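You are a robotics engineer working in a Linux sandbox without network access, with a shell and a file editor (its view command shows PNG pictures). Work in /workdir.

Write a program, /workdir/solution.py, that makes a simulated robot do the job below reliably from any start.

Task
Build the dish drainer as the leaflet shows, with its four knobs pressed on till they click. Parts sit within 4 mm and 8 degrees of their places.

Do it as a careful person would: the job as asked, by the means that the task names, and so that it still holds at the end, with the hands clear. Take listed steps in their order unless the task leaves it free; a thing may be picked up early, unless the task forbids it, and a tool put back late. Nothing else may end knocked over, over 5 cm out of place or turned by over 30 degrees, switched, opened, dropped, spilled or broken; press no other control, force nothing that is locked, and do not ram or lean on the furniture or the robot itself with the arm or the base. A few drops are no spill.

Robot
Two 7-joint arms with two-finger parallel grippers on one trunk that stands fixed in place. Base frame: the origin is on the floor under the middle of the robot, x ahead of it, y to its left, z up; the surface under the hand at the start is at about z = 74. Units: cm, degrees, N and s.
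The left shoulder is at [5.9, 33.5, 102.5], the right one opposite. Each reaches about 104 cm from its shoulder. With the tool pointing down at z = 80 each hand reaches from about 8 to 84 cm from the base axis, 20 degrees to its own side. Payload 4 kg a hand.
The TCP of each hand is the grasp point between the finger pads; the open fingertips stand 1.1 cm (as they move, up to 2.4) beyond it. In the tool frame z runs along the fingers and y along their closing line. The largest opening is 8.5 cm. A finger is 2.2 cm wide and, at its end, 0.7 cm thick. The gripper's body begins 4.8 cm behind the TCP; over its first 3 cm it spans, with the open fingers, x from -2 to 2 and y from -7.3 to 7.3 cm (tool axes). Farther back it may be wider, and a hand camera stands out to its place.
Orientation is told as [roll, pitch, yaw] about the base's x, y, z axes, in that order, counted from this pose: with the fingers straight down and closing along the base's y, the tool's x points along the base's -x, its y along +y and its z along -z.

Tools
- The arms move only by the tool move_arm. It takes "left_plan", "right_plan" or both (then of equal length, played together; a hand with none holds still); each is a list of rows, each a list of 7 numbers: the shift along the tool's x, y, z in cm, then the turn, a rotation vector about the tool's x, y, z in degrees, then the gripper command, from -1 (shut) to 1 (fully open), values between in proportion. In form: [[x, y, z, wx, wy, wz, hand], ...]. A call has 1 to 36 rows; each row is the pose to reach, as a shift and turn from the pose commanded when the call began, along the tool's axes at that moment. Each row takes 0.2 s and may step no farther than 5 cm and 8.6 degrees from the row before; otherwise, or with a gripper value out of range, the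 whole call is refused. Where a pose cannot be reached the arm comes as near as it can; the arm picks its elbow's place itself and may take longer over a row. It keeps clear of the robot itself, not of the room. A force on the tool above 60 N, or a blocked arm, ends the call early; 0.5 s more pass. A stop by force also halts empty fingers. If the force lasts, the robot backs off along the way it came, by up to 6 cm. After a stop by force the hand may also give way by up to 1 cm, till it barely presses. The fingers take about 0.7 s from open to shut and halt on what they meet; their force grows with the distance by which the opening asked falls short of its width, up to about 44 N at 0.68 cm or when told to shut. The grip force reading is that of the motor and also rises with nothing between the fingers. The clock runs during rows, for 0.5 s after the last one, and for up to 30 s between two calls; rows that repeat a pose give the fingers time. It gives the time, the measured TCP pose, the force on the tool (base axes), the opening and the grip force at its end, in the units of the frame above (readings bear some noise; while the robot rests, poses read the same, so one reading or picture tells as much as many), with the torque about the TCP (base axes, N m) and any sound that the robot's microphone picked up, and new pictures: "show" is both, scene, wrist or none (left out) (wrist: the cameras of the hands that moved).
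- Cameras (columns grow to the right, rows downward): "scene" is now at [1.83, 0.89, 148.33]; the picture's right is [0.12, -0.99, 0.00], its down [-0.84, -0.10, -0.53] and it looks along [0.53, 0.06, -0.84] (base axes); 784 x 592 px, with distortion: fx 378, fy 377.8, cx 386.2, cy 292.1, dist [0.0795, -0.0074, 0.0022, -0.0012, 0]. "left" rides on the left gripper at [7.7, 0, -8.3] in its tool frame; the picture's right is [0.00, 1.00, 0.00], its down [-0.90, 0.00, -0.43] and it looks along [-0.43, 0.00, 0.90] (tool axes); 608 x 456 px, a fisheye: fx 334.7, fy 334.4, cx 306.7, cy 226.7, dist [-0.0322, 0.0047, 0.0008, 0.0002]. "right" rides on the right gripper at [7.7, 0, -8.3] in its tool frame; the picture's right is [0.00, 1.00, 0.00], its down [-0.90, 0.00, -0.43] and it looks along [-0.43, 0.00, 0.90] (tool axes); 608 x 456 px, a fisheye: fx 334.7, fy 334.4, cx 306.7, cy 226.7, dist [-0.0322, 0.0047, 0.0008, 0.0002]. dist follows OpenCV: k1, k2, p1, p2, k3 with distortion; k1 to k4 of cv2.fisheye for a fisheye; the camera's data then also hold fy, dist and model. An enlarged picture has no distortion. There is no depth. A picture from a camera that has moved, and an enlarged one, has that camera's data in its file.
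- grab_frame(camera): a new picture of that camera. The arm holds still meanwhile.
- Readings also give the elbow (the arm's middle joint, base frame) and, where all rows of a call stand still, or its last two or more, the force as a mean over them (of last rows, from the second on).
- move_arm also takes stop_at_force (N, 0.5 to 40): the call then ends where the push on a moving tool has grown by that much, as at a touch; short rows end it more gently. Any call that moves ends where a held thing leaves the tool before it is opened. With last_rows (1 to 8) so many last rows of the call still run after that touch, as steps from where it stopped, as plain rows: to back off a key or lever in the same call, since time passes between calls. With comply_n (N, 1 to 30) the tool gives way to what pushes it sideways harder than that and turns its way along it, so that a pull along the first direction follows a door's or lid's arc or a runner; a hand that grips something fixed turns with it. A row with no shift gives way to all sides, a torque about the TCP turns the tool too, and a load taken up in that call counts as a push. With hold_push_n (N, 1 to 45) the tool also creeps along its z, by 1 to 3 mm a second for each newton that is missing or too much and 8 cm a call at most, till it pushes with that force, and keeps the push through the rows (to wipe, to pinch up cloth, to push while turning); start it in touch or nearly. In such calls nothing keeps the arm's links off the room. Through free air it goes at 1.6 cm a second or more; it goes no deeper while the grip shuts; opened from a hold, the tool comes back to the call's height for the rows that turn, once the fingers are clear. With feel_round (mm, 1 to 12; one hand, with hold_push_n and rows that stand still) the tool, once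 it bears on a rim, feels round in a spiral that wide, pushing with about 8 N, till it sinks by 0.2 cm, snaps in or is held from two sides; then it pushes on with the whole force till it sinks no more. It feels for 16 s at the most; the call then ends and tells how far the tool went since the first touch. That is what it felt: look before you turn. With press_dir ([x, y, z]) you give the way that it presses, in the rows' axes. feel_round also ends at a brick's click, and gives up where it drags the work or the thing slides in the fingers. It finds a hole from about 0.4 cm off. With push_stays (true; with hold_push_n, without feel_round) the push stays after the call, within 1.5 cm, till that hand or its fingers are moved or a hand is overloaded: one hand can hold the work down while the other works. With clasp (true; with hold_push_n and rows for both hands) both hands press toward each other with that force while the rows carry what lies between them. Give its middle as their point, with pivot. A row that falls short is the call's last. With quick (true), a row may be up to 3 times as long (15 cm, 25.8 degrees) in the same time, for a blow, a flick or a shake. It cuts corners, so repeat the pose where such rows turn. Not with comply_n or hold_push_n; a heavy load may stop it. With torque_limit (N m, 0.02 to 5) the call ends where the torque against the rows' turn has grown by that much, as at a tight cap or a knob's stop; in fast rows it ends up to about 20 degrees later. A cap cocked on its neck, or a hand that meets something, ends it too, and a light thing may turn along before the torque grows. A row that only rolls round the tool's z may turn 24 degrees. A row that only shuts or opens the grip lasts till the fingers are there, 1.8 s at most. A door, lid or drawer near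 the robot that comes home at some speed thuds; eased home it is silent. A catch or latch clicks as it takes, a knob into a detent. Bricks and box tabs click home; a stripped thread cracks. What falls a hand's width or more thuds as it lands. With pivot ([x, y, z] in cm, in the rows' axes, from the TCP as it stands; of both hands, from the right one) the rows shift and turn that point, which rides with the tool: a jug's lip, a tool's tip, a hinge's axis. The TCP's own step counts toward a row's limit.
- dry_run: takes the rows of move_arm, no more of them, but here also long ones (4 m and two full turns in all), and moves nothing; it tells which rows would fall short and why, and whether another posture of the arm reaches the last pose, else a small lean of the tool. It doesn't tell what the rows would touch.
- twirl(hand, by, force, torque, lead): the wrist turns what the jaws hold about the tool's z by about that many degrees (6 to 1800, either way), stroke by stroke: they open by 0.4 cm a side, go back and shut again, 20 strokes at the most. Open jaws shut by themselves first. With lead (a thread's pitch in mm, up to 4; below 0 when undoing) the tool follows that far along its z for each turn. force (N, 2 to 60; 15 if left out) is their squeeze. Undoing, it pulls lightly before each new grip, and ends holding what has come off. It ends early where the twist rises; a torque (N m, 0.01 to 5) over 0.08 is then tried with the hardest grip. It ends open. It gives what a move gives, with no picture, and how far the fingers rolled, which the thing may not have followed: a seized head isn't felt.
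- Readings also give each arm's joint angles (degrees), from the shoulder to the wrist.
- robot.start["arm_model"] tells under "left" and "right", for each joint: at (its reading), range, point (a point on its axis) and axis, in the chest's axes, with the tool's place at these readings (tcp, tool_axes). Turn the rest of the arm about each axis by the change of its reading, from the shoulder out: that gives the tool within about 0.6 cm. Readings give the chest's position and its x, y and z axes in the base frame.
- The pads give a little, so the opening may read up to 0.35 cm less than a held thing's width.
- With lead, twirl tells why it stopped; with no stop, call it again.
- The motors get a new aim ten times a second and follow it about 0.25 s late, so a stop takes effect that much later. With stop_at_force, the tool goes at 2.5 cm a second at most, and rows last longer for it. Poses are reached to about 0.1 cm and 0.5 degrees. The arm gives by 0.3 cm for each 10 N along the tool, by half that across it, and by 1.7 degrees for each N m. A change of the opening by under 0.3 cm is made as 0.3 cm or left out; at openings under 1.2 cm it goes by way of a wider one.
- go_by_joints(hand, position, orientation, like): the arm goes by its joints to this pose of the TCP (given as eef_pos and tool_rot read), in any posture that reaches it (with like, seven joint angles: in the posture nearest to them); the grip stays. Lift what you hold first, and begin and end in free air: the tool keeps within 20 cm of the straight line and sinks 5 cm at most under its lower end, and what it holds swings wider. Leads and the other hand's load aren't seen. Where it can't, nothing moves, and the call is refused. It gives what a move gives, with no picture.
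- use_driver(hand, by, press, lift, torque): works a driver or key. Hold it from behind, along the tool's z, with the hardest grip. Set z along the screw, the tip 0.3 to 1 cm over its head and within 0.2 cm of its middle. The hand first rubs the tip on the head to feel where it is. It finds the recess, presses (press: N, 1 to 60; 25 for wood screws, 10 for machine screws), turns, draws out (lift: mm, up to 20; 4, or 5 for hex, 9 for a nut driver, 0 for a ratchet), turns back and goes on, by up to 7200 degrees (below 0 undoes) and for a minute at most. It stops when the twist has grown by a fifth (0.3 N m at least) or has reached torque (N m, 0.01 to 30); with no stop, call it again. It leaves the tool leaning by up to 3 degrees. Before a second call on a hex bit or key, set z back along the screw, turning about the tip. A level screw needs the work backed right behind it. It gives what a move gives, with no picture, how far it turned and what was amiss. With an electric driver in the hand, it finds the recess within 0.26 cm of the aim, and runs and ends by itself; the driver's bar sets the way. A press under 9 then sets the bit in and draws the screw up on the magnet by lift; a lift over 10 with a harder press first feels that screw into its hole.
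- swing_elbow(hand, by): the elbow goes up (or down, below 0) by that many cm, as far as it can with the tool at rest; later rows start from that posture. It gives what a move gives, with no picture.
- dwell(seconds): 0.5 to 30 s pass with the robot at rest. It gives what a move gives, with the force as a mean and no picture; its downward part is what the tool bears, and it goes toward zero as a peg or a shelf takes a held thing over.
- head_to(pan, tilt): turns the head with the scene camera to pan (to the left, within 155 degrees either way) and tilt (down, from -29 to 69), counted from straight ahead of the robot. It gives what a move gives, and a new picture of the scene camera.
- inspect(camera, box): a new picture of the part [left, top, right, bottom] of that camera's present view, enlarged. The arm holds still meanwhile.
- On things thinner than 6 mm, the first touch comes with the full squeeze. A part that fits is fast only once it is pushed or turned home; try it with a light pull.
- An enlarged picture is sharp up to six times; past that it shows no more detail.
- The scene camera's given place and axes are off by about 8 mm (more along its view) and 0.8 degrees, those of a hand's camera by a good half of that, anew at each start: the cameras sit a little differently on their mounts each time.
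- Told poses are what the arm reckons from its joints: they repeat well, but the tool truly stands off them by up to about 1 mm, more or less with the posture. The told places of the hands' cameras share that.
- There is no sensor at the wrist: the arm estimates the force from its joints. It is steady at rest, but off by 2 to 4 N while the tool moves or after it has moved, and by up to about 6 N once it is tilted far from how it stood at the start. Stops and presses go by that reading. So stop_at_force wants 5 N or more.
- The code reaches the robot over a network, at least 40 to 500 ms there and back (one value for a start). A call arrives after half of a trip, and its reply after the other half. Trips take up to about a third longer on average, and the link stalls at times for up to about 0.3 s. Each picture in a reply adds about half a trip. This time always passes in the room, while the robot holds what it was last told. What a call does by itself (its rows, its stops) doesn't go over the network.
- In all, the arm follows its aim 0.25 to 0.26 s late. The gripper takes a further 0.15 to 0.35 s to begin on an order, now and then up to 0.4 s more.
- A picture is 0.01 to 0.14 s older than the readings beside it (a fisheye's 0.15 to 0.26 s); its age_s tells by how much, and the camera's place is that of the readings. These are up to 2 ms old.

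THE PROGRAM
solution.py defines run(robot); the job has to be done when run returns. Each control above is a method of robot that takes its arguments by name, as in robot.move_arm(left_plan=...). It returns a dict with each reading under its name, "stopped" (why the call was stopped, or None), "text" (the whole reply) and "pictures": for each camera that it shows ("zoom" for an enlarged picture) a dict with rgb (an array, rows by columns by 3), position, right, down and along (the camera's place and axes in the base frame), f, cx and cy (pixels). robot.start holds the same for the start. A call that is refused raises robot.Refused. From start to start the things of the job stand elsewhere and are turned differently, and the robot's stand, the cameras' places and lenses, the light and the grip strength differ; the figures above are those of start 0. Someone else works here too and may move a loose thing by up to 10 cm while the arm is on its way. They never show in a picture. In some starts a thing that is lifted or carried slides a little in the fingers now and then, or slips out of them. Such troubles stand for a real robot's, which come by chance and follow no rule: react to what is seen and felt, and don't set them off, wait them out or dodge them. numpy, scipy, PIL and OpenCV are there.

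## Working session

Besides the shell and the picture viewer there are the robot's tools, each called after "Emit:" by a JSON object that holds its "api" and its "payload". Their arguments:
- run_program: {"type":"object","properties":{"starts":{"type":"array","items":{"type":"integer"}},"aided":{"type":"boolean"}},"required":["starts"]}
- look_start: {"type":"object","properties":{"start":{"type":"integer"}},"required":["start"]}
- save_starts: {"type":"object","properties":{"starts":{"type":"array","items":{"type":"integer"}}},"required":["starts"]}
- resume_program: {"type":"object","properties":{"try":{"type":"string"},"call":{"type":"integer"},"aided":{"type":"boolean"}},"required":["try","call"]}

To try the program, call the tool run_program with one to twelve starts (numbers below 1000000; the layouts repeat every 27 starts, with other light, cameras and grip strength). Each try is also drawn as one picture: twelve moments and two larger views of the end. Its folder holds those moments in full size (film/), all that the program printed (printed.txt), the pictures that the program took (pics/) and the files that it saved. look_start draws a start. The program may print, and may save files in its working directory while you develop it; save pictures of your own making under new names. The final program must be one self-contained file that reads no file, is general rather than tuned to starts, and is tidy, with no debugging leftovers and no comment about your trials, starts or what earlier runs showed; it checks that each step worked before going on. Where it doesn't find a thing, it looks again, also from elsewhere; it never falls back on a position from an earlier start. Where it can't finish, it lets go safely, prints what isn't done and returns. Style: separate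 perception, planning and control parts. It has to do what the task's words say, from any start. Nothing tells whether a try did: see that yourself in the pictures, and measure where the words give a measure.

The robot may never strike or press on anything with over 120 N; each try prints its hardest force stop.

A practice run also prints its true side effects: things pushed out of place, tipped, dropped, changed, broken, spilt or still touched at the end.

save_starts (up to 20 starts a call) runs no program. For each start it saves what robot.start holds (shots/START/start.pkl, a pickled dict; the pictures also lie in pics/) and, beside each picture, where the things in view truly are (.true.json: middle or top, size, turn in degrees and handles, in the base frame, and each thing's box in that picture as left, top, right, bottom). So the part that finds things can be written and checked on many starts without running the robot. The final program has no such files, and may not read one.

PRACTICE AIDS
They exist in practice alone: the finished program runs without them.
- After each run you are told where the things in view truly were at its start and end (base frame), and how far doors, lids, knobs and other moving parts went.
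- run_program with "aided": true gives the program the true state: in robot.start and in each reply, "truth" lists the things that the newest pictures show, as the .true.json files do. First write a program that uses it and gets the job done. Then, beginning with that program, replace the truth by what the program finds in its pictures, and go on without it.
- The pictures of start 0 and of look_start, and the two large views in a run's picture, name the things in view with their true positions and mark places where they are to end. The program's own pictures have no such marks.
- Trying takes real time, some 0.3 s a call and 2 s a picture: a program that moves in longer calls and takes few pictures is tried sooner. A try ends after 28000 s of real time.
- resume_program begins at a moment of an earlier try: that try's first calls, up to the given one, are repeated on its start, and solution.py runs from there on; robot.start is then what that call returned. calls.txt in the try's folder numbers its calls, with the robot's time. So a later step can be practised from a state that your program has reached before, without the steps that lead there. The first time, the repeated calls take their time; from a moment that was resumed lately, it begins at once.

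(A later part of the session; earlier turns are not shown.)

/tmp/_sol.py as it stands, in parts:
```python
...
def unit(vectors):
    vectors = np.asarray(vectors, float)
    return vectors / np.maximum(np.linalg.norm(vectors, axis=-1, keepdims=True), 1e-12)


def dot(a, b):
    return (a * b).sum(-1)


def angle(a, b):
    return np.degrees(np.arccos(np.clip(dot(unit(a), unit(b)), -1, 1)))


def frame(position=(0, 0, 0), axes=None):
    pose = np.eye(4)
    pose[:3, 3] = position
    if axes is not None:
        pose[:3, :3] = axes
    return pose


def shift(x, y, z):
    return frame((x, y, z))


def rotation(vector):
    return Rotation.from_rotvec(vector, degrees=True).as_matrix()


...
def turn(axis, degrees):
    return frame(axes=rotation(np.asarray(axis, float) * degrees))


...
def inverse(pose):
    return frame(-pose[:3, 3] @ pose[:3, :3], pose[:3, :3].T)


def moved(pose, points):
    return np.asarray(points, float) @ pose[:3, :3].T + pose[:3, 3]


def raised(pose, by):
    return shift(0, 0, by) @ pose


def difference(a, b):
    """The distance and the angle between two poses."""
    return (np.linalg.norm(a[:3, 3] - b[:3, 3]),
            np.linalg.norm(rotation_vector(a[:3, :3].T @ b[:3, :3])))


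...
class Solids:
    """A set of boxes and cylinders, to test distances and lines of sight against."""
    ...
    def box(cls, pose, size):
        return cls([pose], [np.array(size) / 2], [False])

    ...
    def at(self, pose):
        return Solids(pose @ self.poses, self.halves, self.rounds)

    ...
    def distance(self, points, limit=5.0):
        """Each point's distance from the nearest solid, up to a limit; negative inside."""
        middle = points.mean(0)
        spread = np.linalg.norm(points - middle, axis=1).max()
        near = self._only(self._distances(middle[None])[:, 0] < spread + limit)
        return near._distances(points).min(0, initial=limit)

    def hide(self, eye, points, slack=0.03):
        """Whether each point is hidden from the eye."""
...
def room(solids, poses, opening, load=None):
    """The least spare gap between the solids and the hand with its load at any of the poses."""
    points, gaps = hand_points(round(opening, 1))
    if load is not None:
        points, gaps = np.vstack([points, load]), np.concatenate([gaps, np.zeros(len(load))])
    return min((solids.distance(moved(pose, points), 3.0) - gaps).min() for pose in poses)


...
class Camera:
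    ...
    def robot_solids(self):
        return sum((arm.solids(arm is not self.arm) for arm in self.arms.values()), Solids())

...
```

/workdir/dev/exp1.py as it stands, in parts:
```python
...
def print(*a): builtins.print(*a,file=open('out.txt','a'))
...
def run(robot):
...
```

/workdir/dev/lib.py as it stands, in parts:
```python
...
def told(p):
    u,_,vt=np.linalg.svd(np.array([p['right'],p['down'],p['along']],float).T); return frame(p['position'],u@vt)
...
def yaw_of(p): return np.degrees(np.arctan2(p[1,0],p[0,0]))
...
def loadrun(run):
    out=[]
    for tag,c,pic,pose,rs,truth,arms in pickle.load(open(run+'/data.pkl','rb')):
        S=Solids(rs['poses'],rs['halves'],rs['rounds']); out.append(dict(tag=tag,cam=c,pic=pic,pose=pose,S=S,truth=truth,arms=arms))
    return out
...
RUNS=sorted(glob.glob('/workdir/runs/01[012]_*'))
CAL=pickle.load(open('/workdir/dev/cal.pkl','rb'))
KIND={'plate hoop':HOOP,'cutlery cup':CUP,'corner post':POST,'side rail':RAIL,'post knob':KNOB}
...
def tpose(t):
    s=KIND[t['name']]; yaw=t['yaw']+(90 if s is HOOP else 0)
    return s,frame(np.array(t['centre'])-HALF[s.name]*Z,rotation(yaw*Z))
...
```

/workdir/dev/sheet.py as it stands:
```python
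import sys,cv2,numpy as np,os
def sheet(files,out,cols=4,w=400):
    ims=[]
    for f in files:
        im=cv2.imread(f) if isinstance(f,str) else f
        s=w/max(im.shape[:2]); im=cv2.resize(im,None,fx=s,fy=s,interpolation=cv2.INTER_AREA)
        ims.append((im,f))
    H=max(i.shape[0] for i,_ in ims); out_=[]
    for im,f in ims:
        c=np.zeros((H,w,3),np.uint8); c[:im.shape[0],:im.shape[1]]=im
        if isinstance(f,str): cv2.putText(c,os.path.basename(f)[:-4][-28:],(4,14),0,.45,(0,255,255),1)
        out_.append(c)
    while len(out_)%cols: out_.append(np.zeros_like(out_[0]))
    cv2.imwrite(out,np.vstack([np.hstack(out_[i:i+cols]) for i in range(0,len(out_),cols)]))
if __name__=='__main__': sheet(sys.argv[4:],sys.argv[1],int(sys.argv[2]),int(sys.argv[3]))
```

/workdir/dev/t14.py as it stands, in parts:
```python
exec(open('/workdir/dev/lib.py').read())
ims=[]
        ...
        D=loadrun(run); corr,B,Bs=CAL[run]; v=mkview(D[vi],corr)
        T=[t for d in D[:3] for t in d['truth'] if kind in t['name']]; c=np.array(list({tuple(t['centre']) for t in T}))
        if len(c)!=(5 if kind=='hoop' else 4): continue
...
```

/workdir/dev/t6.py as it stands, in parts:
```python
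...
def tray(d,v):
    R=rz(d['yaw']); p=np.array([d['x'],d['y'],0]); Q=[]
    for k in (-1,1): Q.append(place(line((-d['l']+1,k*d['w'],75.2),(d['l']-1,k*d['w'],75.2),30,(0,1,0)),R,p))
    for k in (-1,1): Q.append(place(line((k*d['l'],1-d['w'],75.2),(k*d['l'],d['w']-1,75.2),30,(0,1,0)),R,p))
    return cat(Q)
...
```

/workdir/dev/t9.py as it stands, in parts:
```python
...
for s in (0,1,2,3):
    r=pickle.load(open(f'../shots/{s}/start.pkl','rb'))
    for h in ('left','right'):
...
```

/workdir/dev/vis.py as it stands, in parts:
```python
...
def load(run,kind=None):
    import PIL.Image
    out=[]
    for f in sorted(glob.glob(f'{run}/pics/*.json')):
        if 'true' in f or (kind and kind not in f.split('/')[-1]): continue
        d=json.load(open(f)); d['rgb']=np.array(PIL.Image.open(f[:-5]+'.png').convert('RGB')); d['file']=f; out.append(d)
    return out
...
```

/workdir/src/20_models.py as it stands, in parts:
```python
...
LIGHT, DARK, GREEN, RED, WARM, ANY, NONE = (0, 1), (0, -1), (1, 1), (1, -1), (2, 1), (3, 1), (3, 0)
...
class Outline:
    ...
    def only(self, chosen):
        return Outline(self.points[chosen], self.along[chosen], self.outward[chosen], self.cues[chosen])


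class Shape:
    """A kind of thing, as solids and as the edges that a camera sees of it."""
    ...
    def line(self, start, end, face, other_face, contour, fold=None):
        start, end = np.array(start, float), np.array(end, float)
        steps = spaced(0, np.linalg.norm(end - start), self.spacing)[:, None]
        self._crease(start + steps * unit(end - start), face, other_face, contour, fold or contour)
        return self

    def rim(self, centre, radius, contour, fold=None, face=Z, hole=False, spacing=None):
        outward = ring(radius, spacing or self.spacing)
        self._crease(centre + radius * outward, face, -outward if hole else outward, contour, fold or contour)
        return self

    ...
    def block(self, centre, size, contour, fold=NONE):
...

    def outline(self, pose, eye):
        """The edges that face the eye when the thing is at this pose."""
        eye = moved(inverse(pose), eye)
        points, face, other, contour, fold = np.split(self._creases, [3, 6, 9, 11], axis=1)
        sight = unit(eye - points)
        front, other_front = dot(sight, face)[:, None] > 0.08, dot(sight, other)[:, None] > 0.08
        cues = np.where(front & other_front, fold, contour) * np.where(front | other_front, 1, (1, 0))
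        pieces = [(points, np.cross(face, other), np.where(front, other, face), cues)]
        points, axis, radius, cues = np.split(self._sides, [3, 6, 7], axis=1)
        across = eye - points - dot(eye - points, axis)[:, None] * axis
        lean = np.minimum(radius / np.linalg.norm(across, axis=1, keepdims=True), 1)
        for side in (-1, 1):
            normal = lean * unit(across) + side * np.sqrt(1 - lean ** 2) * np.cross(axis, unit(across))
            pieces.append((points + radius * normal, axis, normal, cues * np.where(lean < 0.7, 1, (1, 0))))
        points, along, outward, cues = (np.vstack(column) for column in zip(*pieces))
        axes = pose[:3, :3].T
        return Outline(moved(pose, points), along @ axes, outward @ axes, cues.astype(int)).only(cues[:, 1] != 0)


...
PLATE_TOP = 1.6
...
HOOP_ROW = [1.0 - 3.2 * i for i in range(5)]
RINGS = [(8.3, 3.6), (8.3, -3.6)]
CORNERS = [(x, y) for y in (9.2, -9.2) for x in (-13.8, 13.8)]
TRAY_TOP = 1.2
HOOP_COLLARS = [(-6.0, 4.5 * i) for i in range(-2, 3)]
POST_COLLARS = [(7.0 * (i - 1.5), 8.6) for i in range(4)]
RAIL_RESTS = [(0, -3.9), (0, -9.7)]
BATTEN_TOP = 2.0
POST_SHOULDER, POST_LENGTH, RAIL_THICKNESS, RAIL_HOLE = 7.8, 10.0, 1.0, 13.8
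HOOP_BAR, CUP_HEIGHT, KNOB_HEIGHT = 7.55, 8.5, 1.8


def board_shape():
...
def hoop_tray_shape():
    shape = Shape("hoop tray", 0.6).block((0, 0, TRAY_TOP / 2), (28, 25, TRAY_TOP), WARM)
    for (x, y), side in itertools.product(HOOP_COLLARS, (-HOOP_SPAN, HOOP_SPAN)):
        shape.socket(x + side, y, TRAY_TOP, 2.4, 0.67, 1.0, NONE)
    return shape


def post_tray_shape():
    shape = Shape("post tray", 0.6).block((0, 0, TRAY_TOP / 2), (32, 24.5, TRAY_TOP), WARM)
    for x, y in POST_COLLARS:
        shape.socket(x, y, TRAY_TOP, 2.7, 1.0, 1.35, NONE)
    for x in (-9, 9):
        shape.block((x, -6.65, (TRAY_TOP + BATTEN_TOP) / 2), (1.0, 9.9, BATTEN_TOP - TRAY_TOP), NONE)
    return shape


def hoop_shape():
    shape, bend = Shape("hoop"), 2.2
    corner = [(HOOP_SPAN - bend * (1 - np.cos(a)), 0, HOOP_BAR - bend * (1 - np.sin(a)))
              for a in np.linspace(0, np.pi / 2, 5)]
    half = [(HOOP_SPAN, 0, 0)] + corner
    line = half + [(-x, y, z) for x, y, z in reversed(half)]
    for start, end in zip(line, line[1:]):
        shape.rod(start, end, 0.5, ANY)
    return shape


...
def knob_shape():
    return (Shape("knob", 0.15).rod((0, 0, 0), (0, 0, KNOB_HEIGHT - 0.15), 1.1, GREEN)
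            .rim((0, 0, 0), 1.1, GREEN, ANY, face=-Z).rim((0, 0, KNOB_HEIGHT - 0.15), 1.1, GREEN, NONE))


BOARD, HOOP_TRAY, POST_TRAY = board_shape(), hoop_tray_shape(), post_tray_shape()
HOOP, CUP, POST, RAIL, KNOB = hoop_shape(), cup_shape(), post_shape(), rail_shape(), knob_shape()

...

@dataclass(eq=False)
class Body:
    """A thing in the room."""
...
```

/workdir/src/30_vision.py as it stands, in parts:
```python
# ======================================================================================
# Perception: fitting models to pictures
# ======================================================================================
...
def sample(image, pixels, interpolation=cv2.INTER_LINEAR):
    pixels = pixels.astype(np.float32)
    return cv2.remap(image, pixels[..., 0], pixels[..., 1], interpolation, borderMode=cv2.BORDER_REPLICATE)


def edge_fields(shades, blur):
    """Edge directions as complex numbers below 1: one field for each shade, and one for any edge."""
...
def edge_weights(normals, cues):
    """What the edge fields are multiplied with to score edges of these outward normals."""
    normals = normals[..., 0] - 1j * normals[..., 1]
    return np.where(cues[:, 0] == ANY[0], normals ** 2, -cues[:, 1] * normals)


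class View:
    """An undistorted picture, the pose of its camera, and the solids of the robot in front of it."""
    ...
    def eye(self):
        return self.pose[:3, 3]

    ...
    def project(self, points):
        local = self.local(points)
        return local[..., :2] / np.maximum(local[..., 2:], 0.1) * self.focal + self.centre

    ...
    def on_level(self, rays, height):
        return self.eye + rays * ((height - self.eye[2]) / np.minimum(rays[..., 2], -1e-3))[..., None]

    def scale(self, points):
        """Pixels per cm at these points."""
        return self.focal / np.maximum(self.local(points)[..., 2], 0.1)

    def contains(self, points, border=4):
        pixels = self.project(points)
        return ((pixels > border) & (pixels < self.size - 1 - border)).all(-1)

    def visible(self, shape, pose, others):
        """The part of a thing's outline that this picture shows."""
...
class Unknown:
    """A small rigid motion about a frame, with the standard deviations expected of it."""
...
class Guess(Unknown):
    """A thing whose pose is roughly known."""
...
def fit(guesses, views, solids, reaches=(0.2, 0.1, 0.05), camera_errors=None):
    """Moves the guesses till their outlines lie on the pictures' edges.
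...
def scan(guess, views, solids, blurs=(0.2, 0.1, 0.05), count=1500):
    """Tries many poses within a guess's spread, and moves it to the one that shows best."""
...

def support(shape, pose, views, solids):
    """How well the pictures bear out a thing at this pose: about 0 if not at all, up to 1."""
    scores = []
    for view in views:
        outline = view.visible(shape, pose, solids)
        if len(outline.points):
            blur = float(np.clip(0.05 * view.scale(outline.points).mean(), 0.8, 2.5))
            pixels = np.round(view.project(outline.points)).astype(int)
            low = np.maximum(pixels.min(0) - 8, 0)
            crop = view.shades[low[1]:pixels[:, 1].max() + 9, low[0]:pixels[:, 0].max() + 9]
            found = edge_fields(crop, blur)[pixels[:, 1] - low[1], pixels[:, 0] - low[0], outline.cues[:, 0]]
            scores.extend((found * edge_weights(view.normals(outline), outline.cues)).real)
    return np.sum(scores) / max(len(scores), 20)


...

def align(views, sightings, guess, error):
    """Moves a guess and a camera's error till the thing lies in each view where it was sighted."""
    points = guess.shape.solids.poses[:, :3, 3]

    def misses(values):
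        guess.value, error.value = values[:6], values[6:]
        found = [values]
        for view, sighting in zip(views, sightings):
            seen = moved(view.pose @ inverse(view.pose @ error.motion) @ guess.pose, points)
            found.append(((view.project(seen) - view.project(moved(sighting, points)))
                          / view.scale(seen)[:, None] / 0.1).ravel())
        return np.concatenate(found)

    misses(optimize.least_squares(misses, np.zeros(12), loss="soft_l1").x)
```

View /workdir/dev/o.png

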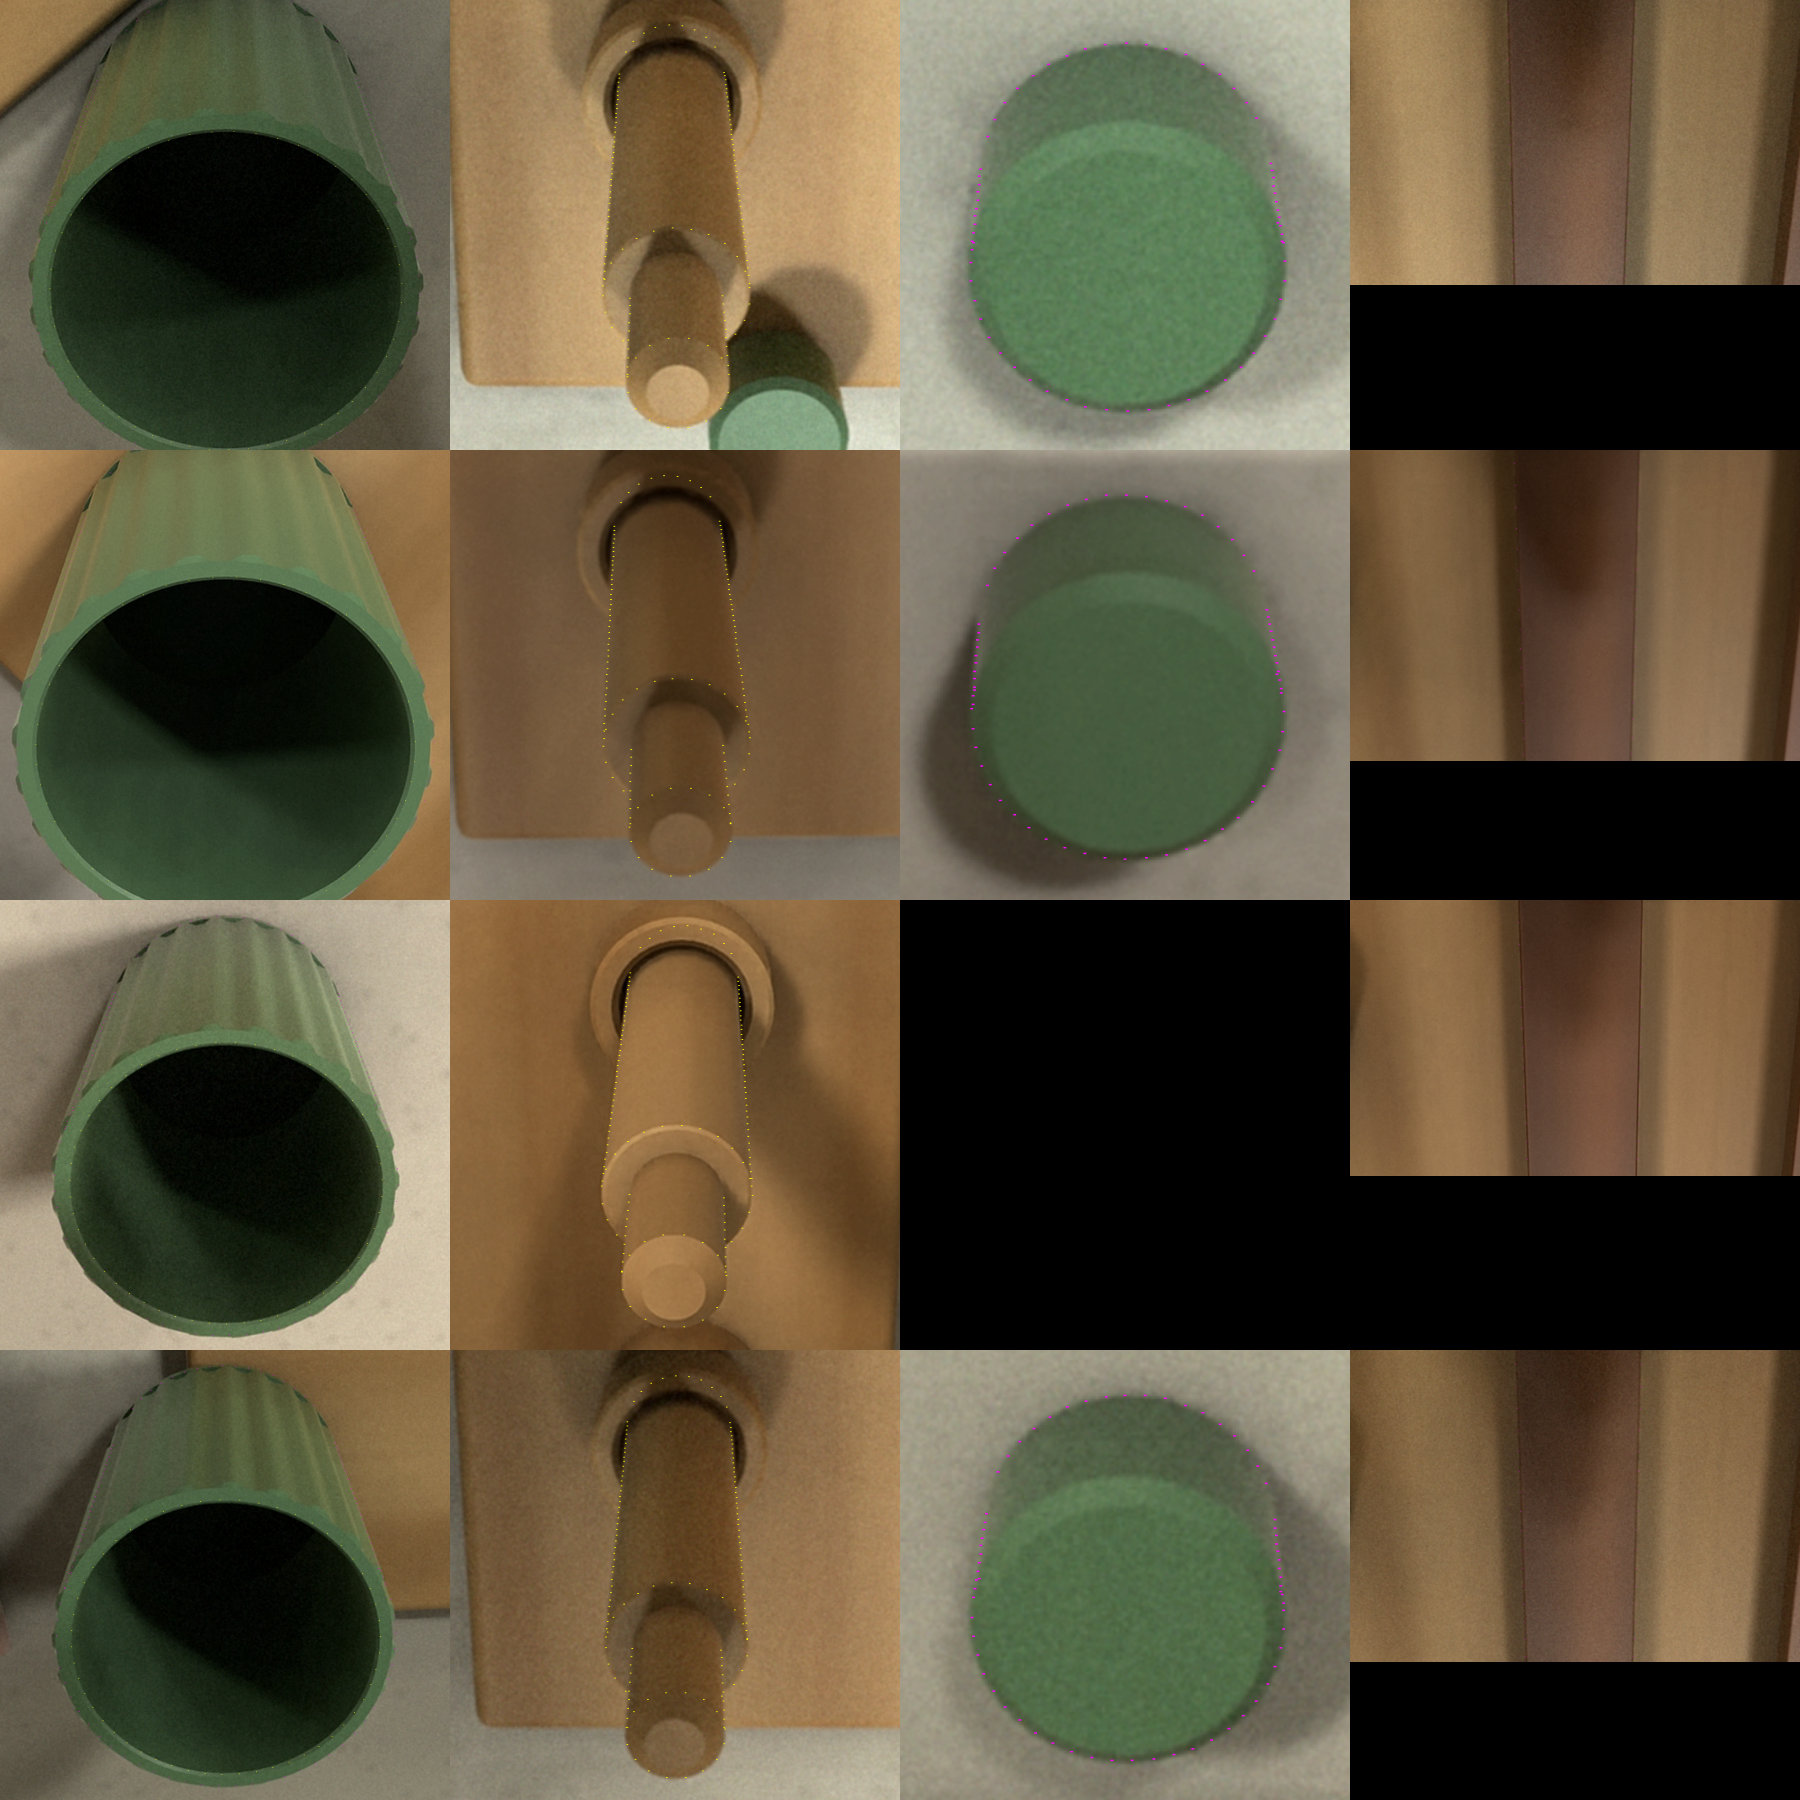

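```bash
cd /workdir; rm dev/o.png; sed -i "s/if kind in t\['name'\]\]; c=/if t['name'].endswith(kind)]; c=/" dev/t14.py; python dev/t14.py
```

```text
hoop x [np.float64(13.85), np.float64(-14.45)]
hoop y [np.float64(-12.75), np.float64(12.35)]
[[0.0, -3.9, 2.5], [0.0, -9.7, 2.5]] [[0.0, -3.9, 2.5], [0.0, -9.7, 2.5]] [[-0.0, -3.9, 2.5], [-0.1, -9.7, 2.5]] [[0.0, -3.9, 2.5], [0.0, -9.7, 2.5]] [[0.0, -3.9, 2.5], [0.0, -9.7, 2.5]] [[0.0, -3.9, 2.5], [0.0, -9.7, 2.5]] [[0.0, -4.0, 2.5], [0.0, -9.8, 2.5]] [[0.0, -3.9, 2.5], [0.0, -9.7, 2.5]] [[0.0, -3.9, 2.5], [0.0, -9.7, 2.5]] [[-0.0, -3.9, 2.5], [0.0, -9.7, 2.5]] [[0.0, -3.9, 2.5], [0.0, -9.7, 2.5]] [[0.0, -3.9, 2.5], [-0.0, -9.7, 2.5]] [[0.0, -3.9, 2.5], [0.0, -9.7, 2.5]] [[-0.0, -3.9, 2.5], [-0.0, -9.7, 2.5]] [[0.0, -3.9, 2.5], [0.0, -9.7, 2.5]] [[0.0, -3.9, 2.5], [0.1, -9.7, 2.5]] [[0.0, -3.9, 2.5], [0.0, -9.7, 2.5]] [[0.0, -3.9, 2.5], [0.0, -9.7, 2.5]] [[0.0, -3.9, 2.5], [0.0, -9.7, 2.5]] post x [np.float64(15.75), np.float64(-16.25)]
post y [np.float64(-12.65), np.float64(12.25)]
```

View /workdir/dev/o.png

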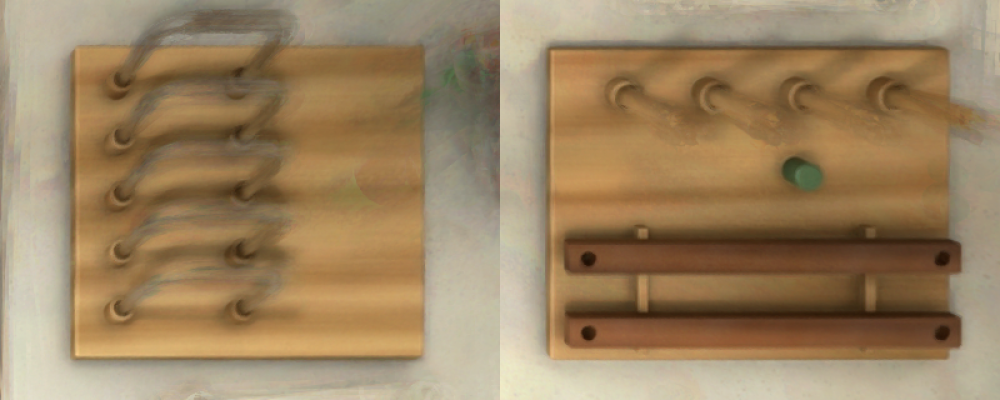

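```bash
cd /workdir; python - <<'E'
s=open('/workdir/src/20_models.py').read()
s=s.replace("(28, 25, TRAY_TOP)","(27.7, 24.7, TRAY_TOP)").replace("(32, 24.5, TRAY_TOP)","(31.6, 24.5, TRAY_TOP)")
s=s.replace('''    def outline(self, pose, eye):''','''    @functools.cached_property
    def skin(self):
        return self.solids.skin(0.8)

    @functools.cached_property
    def middle(self):
        return (self.skin.min(0) + self.skin.max(0)) / 2

    @functools.cached_property
    def radius(self):
        return np.linalg.norm(self.skin - self.middle, axis=1).max()

    def gap(self, pose, other):
        """How far the thing at one pose stands out of the same thing at another."""
        return self.solids.distance(moved(inverse(other) @ pose, self.skin), 99.0).max()

    def outline(self, pose, eye):''')
s=s.replace('''            .rim((0, 0, 0), 1.1, GREEN, ANY, face=-Z).rim((0, 0, KNOB_HEIGHT - 0.15), 1.1, GREEN, NONE))
''','''            .rim((0, 0, 0), 1.08, GREEN, NONE, face=-Z).rim((0, 0, KNOB_HEIGHT - 0.15), 1.1, GREEN, NONE)
            .rim((0, 0, 0), 0.55, LIGHT, face=-Z, hole=True, spacing=0.1))
''')
s=s.replace('''def hoop_shape():''','''def leaflet_shape():
    """An A3 sheet with its ruled lines; the origin is the middle of its lower edge."""
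    shape, sheet = Shape("leaflet", 0.6), turn(Y, LEAFLET_LEAN)
    shape.solids += Solids.box(sheet @ shift(0.3, 0, 14.85), (0.5, 42, 29.7))
    lines = [((0, y, 0.7), (0, y, 26.7)) for y in range(-20, 21, 10)]
    lines += [((0, -20, z), (0, 20, z)) for z in (0.7, 13.7, 26.7)]
    lines += [((0, y, 0), (0, y, 29.7)) for y in (-21, 21)] + [((0, -21, z), (0, 21, z)) for z in (0, 29.7)]
    for start, end in moved(sheet, lines):
        shape.line(start, end, -sheet[:3, 0], np.cross(sheet[:3, 0], unit(end - start)), ANY)
    return shape


def hoop_shape():''')
s=s.replace('''HOOP_BAR, CUP_HEIGHT, KNOB_HEIGHT = 7.55, 8.5, 1.8
''','''HOOP_BAR, CUP_HEIGHT, KNOB_HEIGHT = 7.55, 8.5, 1.8
LEAFLET_LEAN = 28
''')
s=s.replace('''BOARD, HOOP_TRAY, POST_TRAY = board_shape(), hoop_tray_shape(), post_tray_shape()
''','''TABLE = Shape("table", 100).block((0, 0, -2), (300, 300, 4), NONE)
BOARD, HOOP_TRAY, POST_TRAY, LEAFLET = board_shape(), hoop_tray_shape(), post_tray_shape(), leaflet_shape()
''')
s=s[:s.index('@dataclass(eq=False)\nclass Body')].rstrip()+'\n'
open('/workdir/src/20_models.py','w').write(s)
E
cat > src/25_scene.py <<'E'
@dataclass(eq=False)
class Body:
    """A thing in the room."""
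    shape: Shape
    pose: np.ndarray

    @property
    def solids(self):
        return self.shape.solids.at(self.pose)

    @property
    def skin(self):
        return moved(self.pose, self.shape.skin)

    @property
    def middle(self):
        return moved(self.pose, self.shape.middle)


@dataclass(eq=False)
class Place:
    """Where a part can stand on a holder, how deep it sinks in there, and the posts' places under it."""
    shape: Shape
    holder: Body
    offset: np.ndarray
    depth: float = 0.0
    pins: tuple = ()

    @property
    def pose(self):
        return self.holder.pose @ self.offset

    def miss(self, pose):
        """How far the middle of a part at this pose is from its place, and how far it is turned."""
        relative = inverse(self.pose) @ pose
        turned = angle(relative[:3, 2], Z)
        if self.shape not in ROUND:
            turned = max(turned, min(angle(relative[:3, 0], side * X) for side in (-1, 1)))
        return np.linalg.norm(moved(relative, self.shape.middle) - self.shape.middle), turned


@dataclass(eq=False)
class Part(Body):
    place: Place = None     # the socket, collar or pin that holds it
    examined: bool = False  # seen from near by, so that its pose can be trusted
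    clicked: bool = False


ROUND = (CUP, POST, KNOB)
STEPS = (HOOP, CUP, POST, RAIL, KNOB)  # in the leaflet's order


def seats_on(board):
    """The places of the finished drainer."""
    posts = [Place(POST, board, shift(x, y, PLATE_TOP), 2.2) for x, y in CORNERS]
    shoulder = PLATE_TOP + POST_SHOULDER
    return ([Place(HOOP, board, shift(x, 0, PLATE_TOP) @ turn(Z, 90), 1.4) for x in HOOP_ROW]
            + [Place(CUP, board, shift(x, y, PLATE_TOP), 1.0) for x, y in RINGS]
            + posts
            + [Place(RAIL, board, shift(0, CORNERS[i][1], shoulder), 2.2, tuple(posts[i:i + 2])) for i in (0, 2)]
            + [Place(KNOB, board, raised(post.offset, POST_SHOULDER + RAIL_THICKNESS), 1.2, (post,))
               for post in posts])


def rests_on(tray):
    """The places in which a tray holds parts ready."""
    if tray.shape is HOOP_TRAY:
        return [Place(HOOP, tray, shift(x, y, TRAY_TOP), 1.2) for x, y in HOOP_COLLARS]
    return ([Place(POST, tray, shift(x, y, TRAY_TOP), 1.5) for x, y in POST_COLLARS]
            + [Place(RAIL, tray, shift(x, y, BATTEN_TOP)) for x, y in RAIL_RESTS])


class Scene:
    """What the robot knows of the room."""

    def __init__(self, table_height):
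        self.table = Body(TABLE, shift(0, 0, table_height))
        self.board, self.leaflet, self.trays = None, None, []
        self.seats, self.rests, self.parts = [], [], []
        self.bare_spots = []  # points on the table with nothing near them at the start

    @property
    def level(self):
        return self.table.pose[2, 3]

    @property
    def decks(self):
        return [body for body in (self.table, self.board, *self.trays) if body]

    def solids(self, *without):
        bodies = [*self.decks, self.leaflet, *self.parts]
        return sum((body.solids for body in bodies if body and body not in without), Solids())

    def obstacles(self, *without):
        """The solids, and the wall that the leaflet may be leaning on."""
        solids = self.solids(*without)
        if self.leaflet:
            solids += Solids.box(self.leaflet.pose @ shift(19.5, 0, 50), (10, 300, 100))
        return solids

    def deck_under(self, point):
        """The highest flat surface under a point: its body, and its height."""
        tops = []
        for body in self.decks:
            plate, half = body.solids.poses[0], body.solids.halves[0]
            if (np.abs(moved(inverse(plate), (*point[:2], plate[2, 3]))) <= half).all():
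                tops.append((body, plate[2, 3] + half[2]))
        return max(tops, key=lambda top: top[1], default=(self.table, self.level))

    def occupant(self, place):
        return next((part for part in self.parts if part.place is place), None)

    def of_shape(self, shape):
        return [part for part in self.parts if part.shape is shape]

    def missing(self, shape):
        return sum(seat.shape is shape for seat in self.seats) - len(self.of_shape(shape))

    def unfinished(self):
        parts = [self.occupant(seat) for seat in self.seats]
        return [seat for seat, part in zip(self.seats, parts) if not part or (part.shape is KNOB and not part.clicked)]
E
python - <<'E'
s=open('/workdir/src/30_vision.py').read()
a=s.index('def support('); b=s.index('def align(')
new='''def edge_scores(shape, pose, views, solids):
    """For each visible point of a thing's outline, how clearly its edge shows there (-1 to 1)."""
    scores = []
    for view in views:
        outline = view.visible(shape, pose, solids)
        if len(outline.points):
            blur = float(np.clip(0.05 * view.scale(outline.points).mean(), 0.8, 2.5))
            pixels = np.round(view.project(outline.points)).astype(int)
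            low = np.maximum(pixels.min(0) - 8, 0)
            crop = view.shades[low[1]:pixels[:, 1].max() + 9, low[0]:pixels[:, 0].max() + 9]
            found = edge_fields(crop, blur)[pixels[:, 1] - low[1], pixels[:, 0] - low[0], outline.cues[:, 0]]
            scores.extend((found * edge_weights(view.normals(outline), outline.cues)).real)
    return np.array(scores)


def support(shape, pose, views, solids):
    """How well the pictures bear out a thing at this pose: about 0 if not at all, up to 1."""
    scores = edge_scores(shape, pose, views, solids)
    return scores.sum() / max(len(scores), 20)


def evidence(shape, pose, views, solids):
    """What speaks for a pose against others: each edge that shows adds, each missing one counts against it."""
    return (edge_scores(shape, pose, views, solids) - 0.35).sum()


class TopView:
    """A picture redrawn as a map of one level."""

    def __init__(self, view, centre, reach, cell):
        self.view, self.centre, self.cell = view, np.array(centre, float), cell
        self.sizes = np.array([fft.next_fast_len(int(2 * r / cell)) for r in np.broadcast_to(reach, 2)])
        x, y = np.meshgrid(*[(np.arange(n) - n // 2) * cell for n in self.sizes])
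        self.points = self.centre + np.dstack([x, y, 0 * x])
        self.inside = view.contains(self.points)
        blur = max(0.3, 0.4 * cell * np.median(view.scale(self.points)))
        self.shades = sample(cv2.GaussianBlur(view.shades, (0, 0), blur), view.project(self.points))

    def uncovered(self, solids, margin):
        """The cells that show neither these solids nor the robot."""
        free = self.inside.copy()
        for row, column in itertools.product(*[range(0, n, 40) for n in free.shape]):
            tile = np.s_[row:row + 40, column:column + 40]
            if free[tile].any():
                points = self.points[tile].reshape(-1, 3)
                covered = (solids.hide(self.view.eye, points, -margin)
                           | self.view.robot_solids.hide(self.view.eye, points, -1.0))
                free[tile] &= ~covered.reshape(free[tile].shape)
        return free

    def read(self, cells, points):
        """The values of a map at the cells that show these points."""
        flat = self.view.on_level(points - self.view.eye, self.centre[2]) - self.centre
        return sample(cells.astype(np.float32), flat[..., :2] / self.cell + self.sizes // 2)


def search(shape, poses, view, reach, count, cell=0.25, keep=None):
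    """Slides each of these poses of a thing over the table, and gives the best few that differ.

    keep tells for points how much the edges that are seen toward them count.
    """
    middles = np.array([moved(pose, shape.middle) for pose in poses])
    top = TopView(view, middles.mean(0), np.add(reach, 1.3 * shape.radius + 1), cell)
    fields = edge_fields(top.shades, 0.8) * (top.inside * (keep(top.points) if keep else 1))[..., None]
    spectra = fft.fft2(fields.astype(np.complex64), axes=(0, 1))
    allowed = (np.abs(top.points - top.centre)[..., :2] <= reach).all(-1)
    found = []
    for pose in poses:
        outline = shape.outline(pose, view.eye)
        outline = outline.only(~shape.solids.at(pose).hide(view.eye, outline.points))
        flat, ahead, out = (view.on_level(outline.points + 0.01 * step - view.eye, top.centre[2])[:, :2]
                            for step in (0, outline.along, outline.outward))
        normals = unit(ahead - flat)[:, ::-1] * (1, -1)
        weights = edge_weights(normals * np.where(dot(normals, out - flat) < 0, -1, 1)[:, None], outline.cues)
        cells = np.round((top.centre[:2] - flat) / cell).astype(int) % top.sizes
        spectrum = 0
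        for shade in np.unique(outline.cues[:, 0]):
            kernel, chosen = np.zeros(allowed.shape, np.complex64), outline.cues[:, 0] == shade
            np.add.at(kernel, (cells[chosen, 1], cells[chosen, 0]), weights[chosen])
            spectrum = spectrum + fft.fft2(kernel) * spectra[..., shade]
        scores = np.where(allowed, fft.ifft2(spectrum).real - 0.15 * len(weights), -np.inf)
        peak = np.unravel_index(np.argmax(scores), scores.shape)
        found.append((scores[peak], frame(top.points[peak] - top.centre) @ pose))
    best = []
    for _, pose in sorted(found, key=lambda item: -item[0]):
        if len(best) < count and all(shape.gap(pose, other) > 0.2 * shape.radius for other in best):
            best.append(pose)
    return best


'''
s=s[:a]+new+s[b:]
open('/workdir/src/30_vision.py','w').write(s)
E
cat > src/40_finding.py <<'E'
# ======================================================================================
# Perception: finding the things
# ======================================================================================

def turned_about(pose, yaws):
    return [frame(pose[:3, 3], rotation(yaw * Z) @ pose[:3, :3]) for yaw in yaws]


def refine(shape, pose, views, solids, shifts, turns):
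    """The pose near this one that fits the pictures best."""
    guess = Guess(shape, pose, shifts, turns, about=frame(moved(pose, shape.middle)))
    scan(guess, views, solids)
    fit([guess], views, solids)
    return guess.pose


def find_standing(shape, view, pose, reach, yaws, cell=0.4):
    """The likeliest poses of a large thing that stands on the table, the best first."""
    poses = [refine(shape, found, [view], Solids(), (0.5, 0.5, 0), (0, 0, 2))
             for rough in search(shape, turned_about(pose, yaws), view, reach, 3, cell)
             for found in search(shape, turned_about(rough, range(-4, 5)), view, 4, 1)]
    return sorted(poses, key=lambda found: -support(shape, found, [view], Solids()))


def find_tray(shape, view, middle, reach):
    """A tray, turned the way in which the parts on it show best."""
    def showing(tray):
        return (support(shape, tray.pose, [view], Solids())
                + np.mean([support(rest.shape, rest.pose, [view], tray.solids) for rest in rests_on(tray)]))

    poses = find_standing(shape, view, frame(middle), reach, range(0, 180, 3))
    return max((Body(shape, turned) for pose in poses for turned in turned_about(pose, (0, 180))), key=showing)


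def sight_board(view, board, solids):
    """Where the board seems to be in a picture whose camera may be off its told pose, or None."""
    poses = [refine(BOARD, pose, [view], solids, (0.3, 0.3, 0.5), (0.7, 0.7, 1.5))
             for height in (0, -1.5, 1.5)
             for pose in search(BOARD, turned_about(raised(board, height), range(-3, 4)), view, 5, 1)]
    best = max(poses, key=lambda pose: support(BOARD, pose, [view], solids))
    return best if support(BOARD, best, [view], solids) > 0.6 else None


def calibrate(views, board, solids, board_shifts, board_turn, camera_shifts):
    """The correction of a camera's mount and the board's pose from pictures of the board, or None."""
    sightings = {view: sight_board(view, board, solids) for view in views}
    good = [view for view in views if sightings[view] is not None]
    if len(good) < 0.6 * len(views):
        return None
    guess, error = Guess(BOARD, board, board_shifts, (0, 0, board_turn)), Unknown(np.eye(4), camera_shifts, 0.8)
    align(good, [sightings[view] for view in good], guess, error)
    fit([guess], views, solids, (0.15, 0.08, 0.05), [[error, Unknown(np.eye(4), 0.03, 0.04)] for _ in views])
    return (error.motion, guess.pose) if support(BOARD, guess.pose, views, solids) > 0.6 else None
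E
cat > dev/t15.py <<'E'
exec(open('/workdir/dev/lib.py').read())
def one(run):
    D=loadrun(run); corr,B,Bs=CAL[run]; t0=time.time()
    st,r=pickle.load(open(run+'/start.pkl','rb')); p=r['pictures']['scene']
    # emulate a wide zoom from the plain picture
    K=np.array([[p['f'],0,p['cx']],[0,p['fy'],p['cy']],[0,0,1]]); K2=np.array([[480,0,392],[0,480,330],[0,0,1.]])
    im=cv2.remap(p['rgb'],*cv2.initUndistortRectifyMap(K,np.array(p['dist']),None,K2,(784,591),cv2.CV_32FC1),cv2.INTER_CUBIC)
    pic=dict(rgb=im,f=480,cx=392,cy=330); v=View(pic,told(p),D[0]['S'])
    mid=np.array([50,0,74]); b=find_standing(BOARD,v,frame(mid),(35,60),range(0,360,3)); s=f"{run[-2:]} board {np.round(difference(b[0],B),1)} {[round(support(BOARD,q,[v],Solids()),2) for q in b]} {time.time()-t0:.0f}s"
    v=View(pic,told(p)@corr['scene'],D[0]['S']); T=[tpose(t) for d in D[:3] for t in d['truth'] if t['name'] in KIND]
    for sh in (HOOP_TRAY,POST_TRAY):
        tr=find_tray(sh,v,mid,(35,60)); R=rests_on(tr); s+=f" | tray {support(sh,tr.pose,[v],Solids()):.2f} err {max(min(r.miss(q)[0] for a,q in T if a is r.shape) for r in R):.2f} sup {min(support(r.shape,r.pose,[v],tr.solids) for r in R):.2f}"
    L=find_standing(LEAFLET,v,frame((70,0,74)),(20,30),range(-30,31,3)); s+=f" | leaf {(L[0][:3,3]-B[:3,3]).round(1)} {yaw_of(L[0]):.1f} {[round(support(LEAFLET,q,[v],Solids()),2) for q in L]} {time.time()-t0:.0f}s"
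    print(s.replace('np.float64',''),flush=True)
import multiprocessing as mp
mp.Pool(2).map(one,RUNS)
E
export OMP_NUM_THREADS=1; python dev/t15.py
```

```text
30 board [34.9 83.2] [(0.1), (0.09), (0.07)] 2s | tray 0.71 err 0.12 sup 0.46 | tray 0.70 err 0.14 sup 0.17 | leaf [17.6  1.7  0. ] 0.6 [(0.51), (0.51), (0.26)] 5s
35 board [ 36.6 139.8] [(0.12), (0.09), (0.08)] 2s | tray 0.71 err 0.16 sup 0.56 | tray 0.65 err 0.15 sup 0.10 | leaf [23.7  0.5  0. ] 0.7 [(0.53), (0.51), (0.31)] 6s
36 board [34. 94.] [(0.12), (0.09), (0.07)] 2s | tray 0.77 err 0.10 sup 0.45 | tray 0.71 err 0.27 sup 0.21 | leaf [22.  -3.7 -0.1] 8.3 [(0.46), (0.46), (0.46)] 5s
31 board [32.4 84.4] [(0.09), (0.08), (0.07)] 2s | tray 0.71 err 0.12 sup 0.35 | tray 0.72 err 0.19 sup 0.28 | leaf [22.2 -1.5  0. ] 2.6 [(0.61), (0.5), (0.31)] 5s
32 board [23.2 84.4] [(0.1), (0.07), (0.07)] 2s | tray 0.72 err 0.17 sup 0.49 | tray 0.60 err 0.30 sup 0.12 | leaf [17.3 -1.7  0. ] -2.3 [(0.49), (0.48), (0.44)] 5s
38 board [30.6 20.3] [(0.12), (0.09), (0.08)] 2s | tray 0.74 err 0.17 sup 0.51 | tray 0.68 err 0.12 sup 0.25 | leaf [20.5 -2.9  0. ] 8.7 [(0.49), (0.46), (0.46)] 5s
42 board [ 39.6 101.9] [(0.13), (0.09), (0.08)] 2s | tray 0.74 err 0.10 sup 0.42 | tray 0.66 err 0.25 sup 0.19 | leaf [18.6 -2.9 -0. ] -2.2 [(0.49), (0.39), (0.25)] 5s
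45 board [35.  96.3] [(0.11), (0.07), (0.07)] 2s | tray 0.78 err 0.16 sup 0.57 | tray 0.63 err 0.38 sup 0.17 | leaf [20.4 -1.5 -0. ] -5.3 [(0.54), (0.47), (0.25)] 5s
43 board [ 41.8 100. ] [(0.11), (0.08), (0.06)] 2s | tray 0.80 err 0.13 sup 0.40 | tray 0.74 err 0.20 sup 0.20 | leaf [22.   2.9  0. ] -9.6 [(0.55), (0.52), (0.51)] 5s
48 board [28.  94.5] [(0.11), (0.11), (0.08)] 2s | tray 0.73 err 0.17 sup 0.48 | tray 0.66 err 0.12 sup 0.20 | leaf [21.1 -1.4  0. ] -2.0 [(0.51), (0.48), (0.46)] 5s
52 board [32.   9.4] [(0.11), (0.11), (0.07)] 2s | tray 0.73 err 0.24 sup 0.51 | tray 0.62 err 0.23 sup 0.13 | leaf [22.6 -3.5 -0. ] 13.2 [(0.51), (0.47), (0.31)] 5s
44 board [ 41.7 102.9] [(0.08), (0.07), (0.04)] 2s | tray 0.78 err 0.11 sup 0.47 | tray 0.68 err 0.25 sup 0.15 | leaf [21.   3.8 -0.1] -3.1 [(0.46), (0.23), (0.2)] 5s
53 board [ 24.5 134.3] [(0.1), (0.06), (0.06)] 2s | tray 0.71 err 0.14 sup 0.43 | tray 0.65 err 0.23 sup 0.13 | leaf [24.6  1.7  0.1] -6.3 [(0.47), (0.45), (0.15)] 5s
60 board [ 24.  162.2] [(0.1), (0.09), (0.08)] 2s | tray 0.66 err 0.09 sup 0.62 | tray 0.68 err 0.24 sup 0.28 | leaf [20.3 -1.9  0.1] -1.4 [(0.55), (0.27), (0.07)] 5s
54 board [30.2  0.7] [(0.13), (0.08), (0.08)] 2s | tray 0.73 err 0.22 sup 0.57 | tray 0.72 err 0.25 sup 0.18 | leaf [22.9  1.  -0. ] 5.1 [(0.48), (0.47), (0.47)] 5s
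64 board [23.4 83.5] [(0.11), (0.1), (0.09)] 2s | tray 0.76 err 0.07 sup 0.49 | tray 0.73 err 0.25 sup 0.21 | leaf [20.1 -2.4  0. ] -0.1 [(0.47), (0.47), (0.17)] 5s
67 board [ 23.6 175.7] [(0.12), (0.1), (0.09)] 2s | tray 0.76 err 0.15 sup 0.47 | tray 0.63 err 0.25 sup 0.05 | leaf [20.5  3.9 -0. ] -6.3 [(0.43), (0.41), (0.38)] 5s
55 board [42.1 99.4] [(0.09), (0.09), (0.08)] 2s | tray 0.65 err 0.16 sup 0.55 | tray 0.68 err 0.19 sup 0.25 | leaf [21.8 -2.7  0.1] 9.2 [(0.49), (0.43), (0.24)] 5s
68 board [39.2 91.2] [(0.12), (0.1), (0.09)] 2s | tray 0.70 err 0.11 sup 0.56 | tray 0.72 err 0.12 sup 0.17 | leaf [18.4 -1.6 -0. ] 1.2 [(0.5), (0.49), (0.46)] 5s
```

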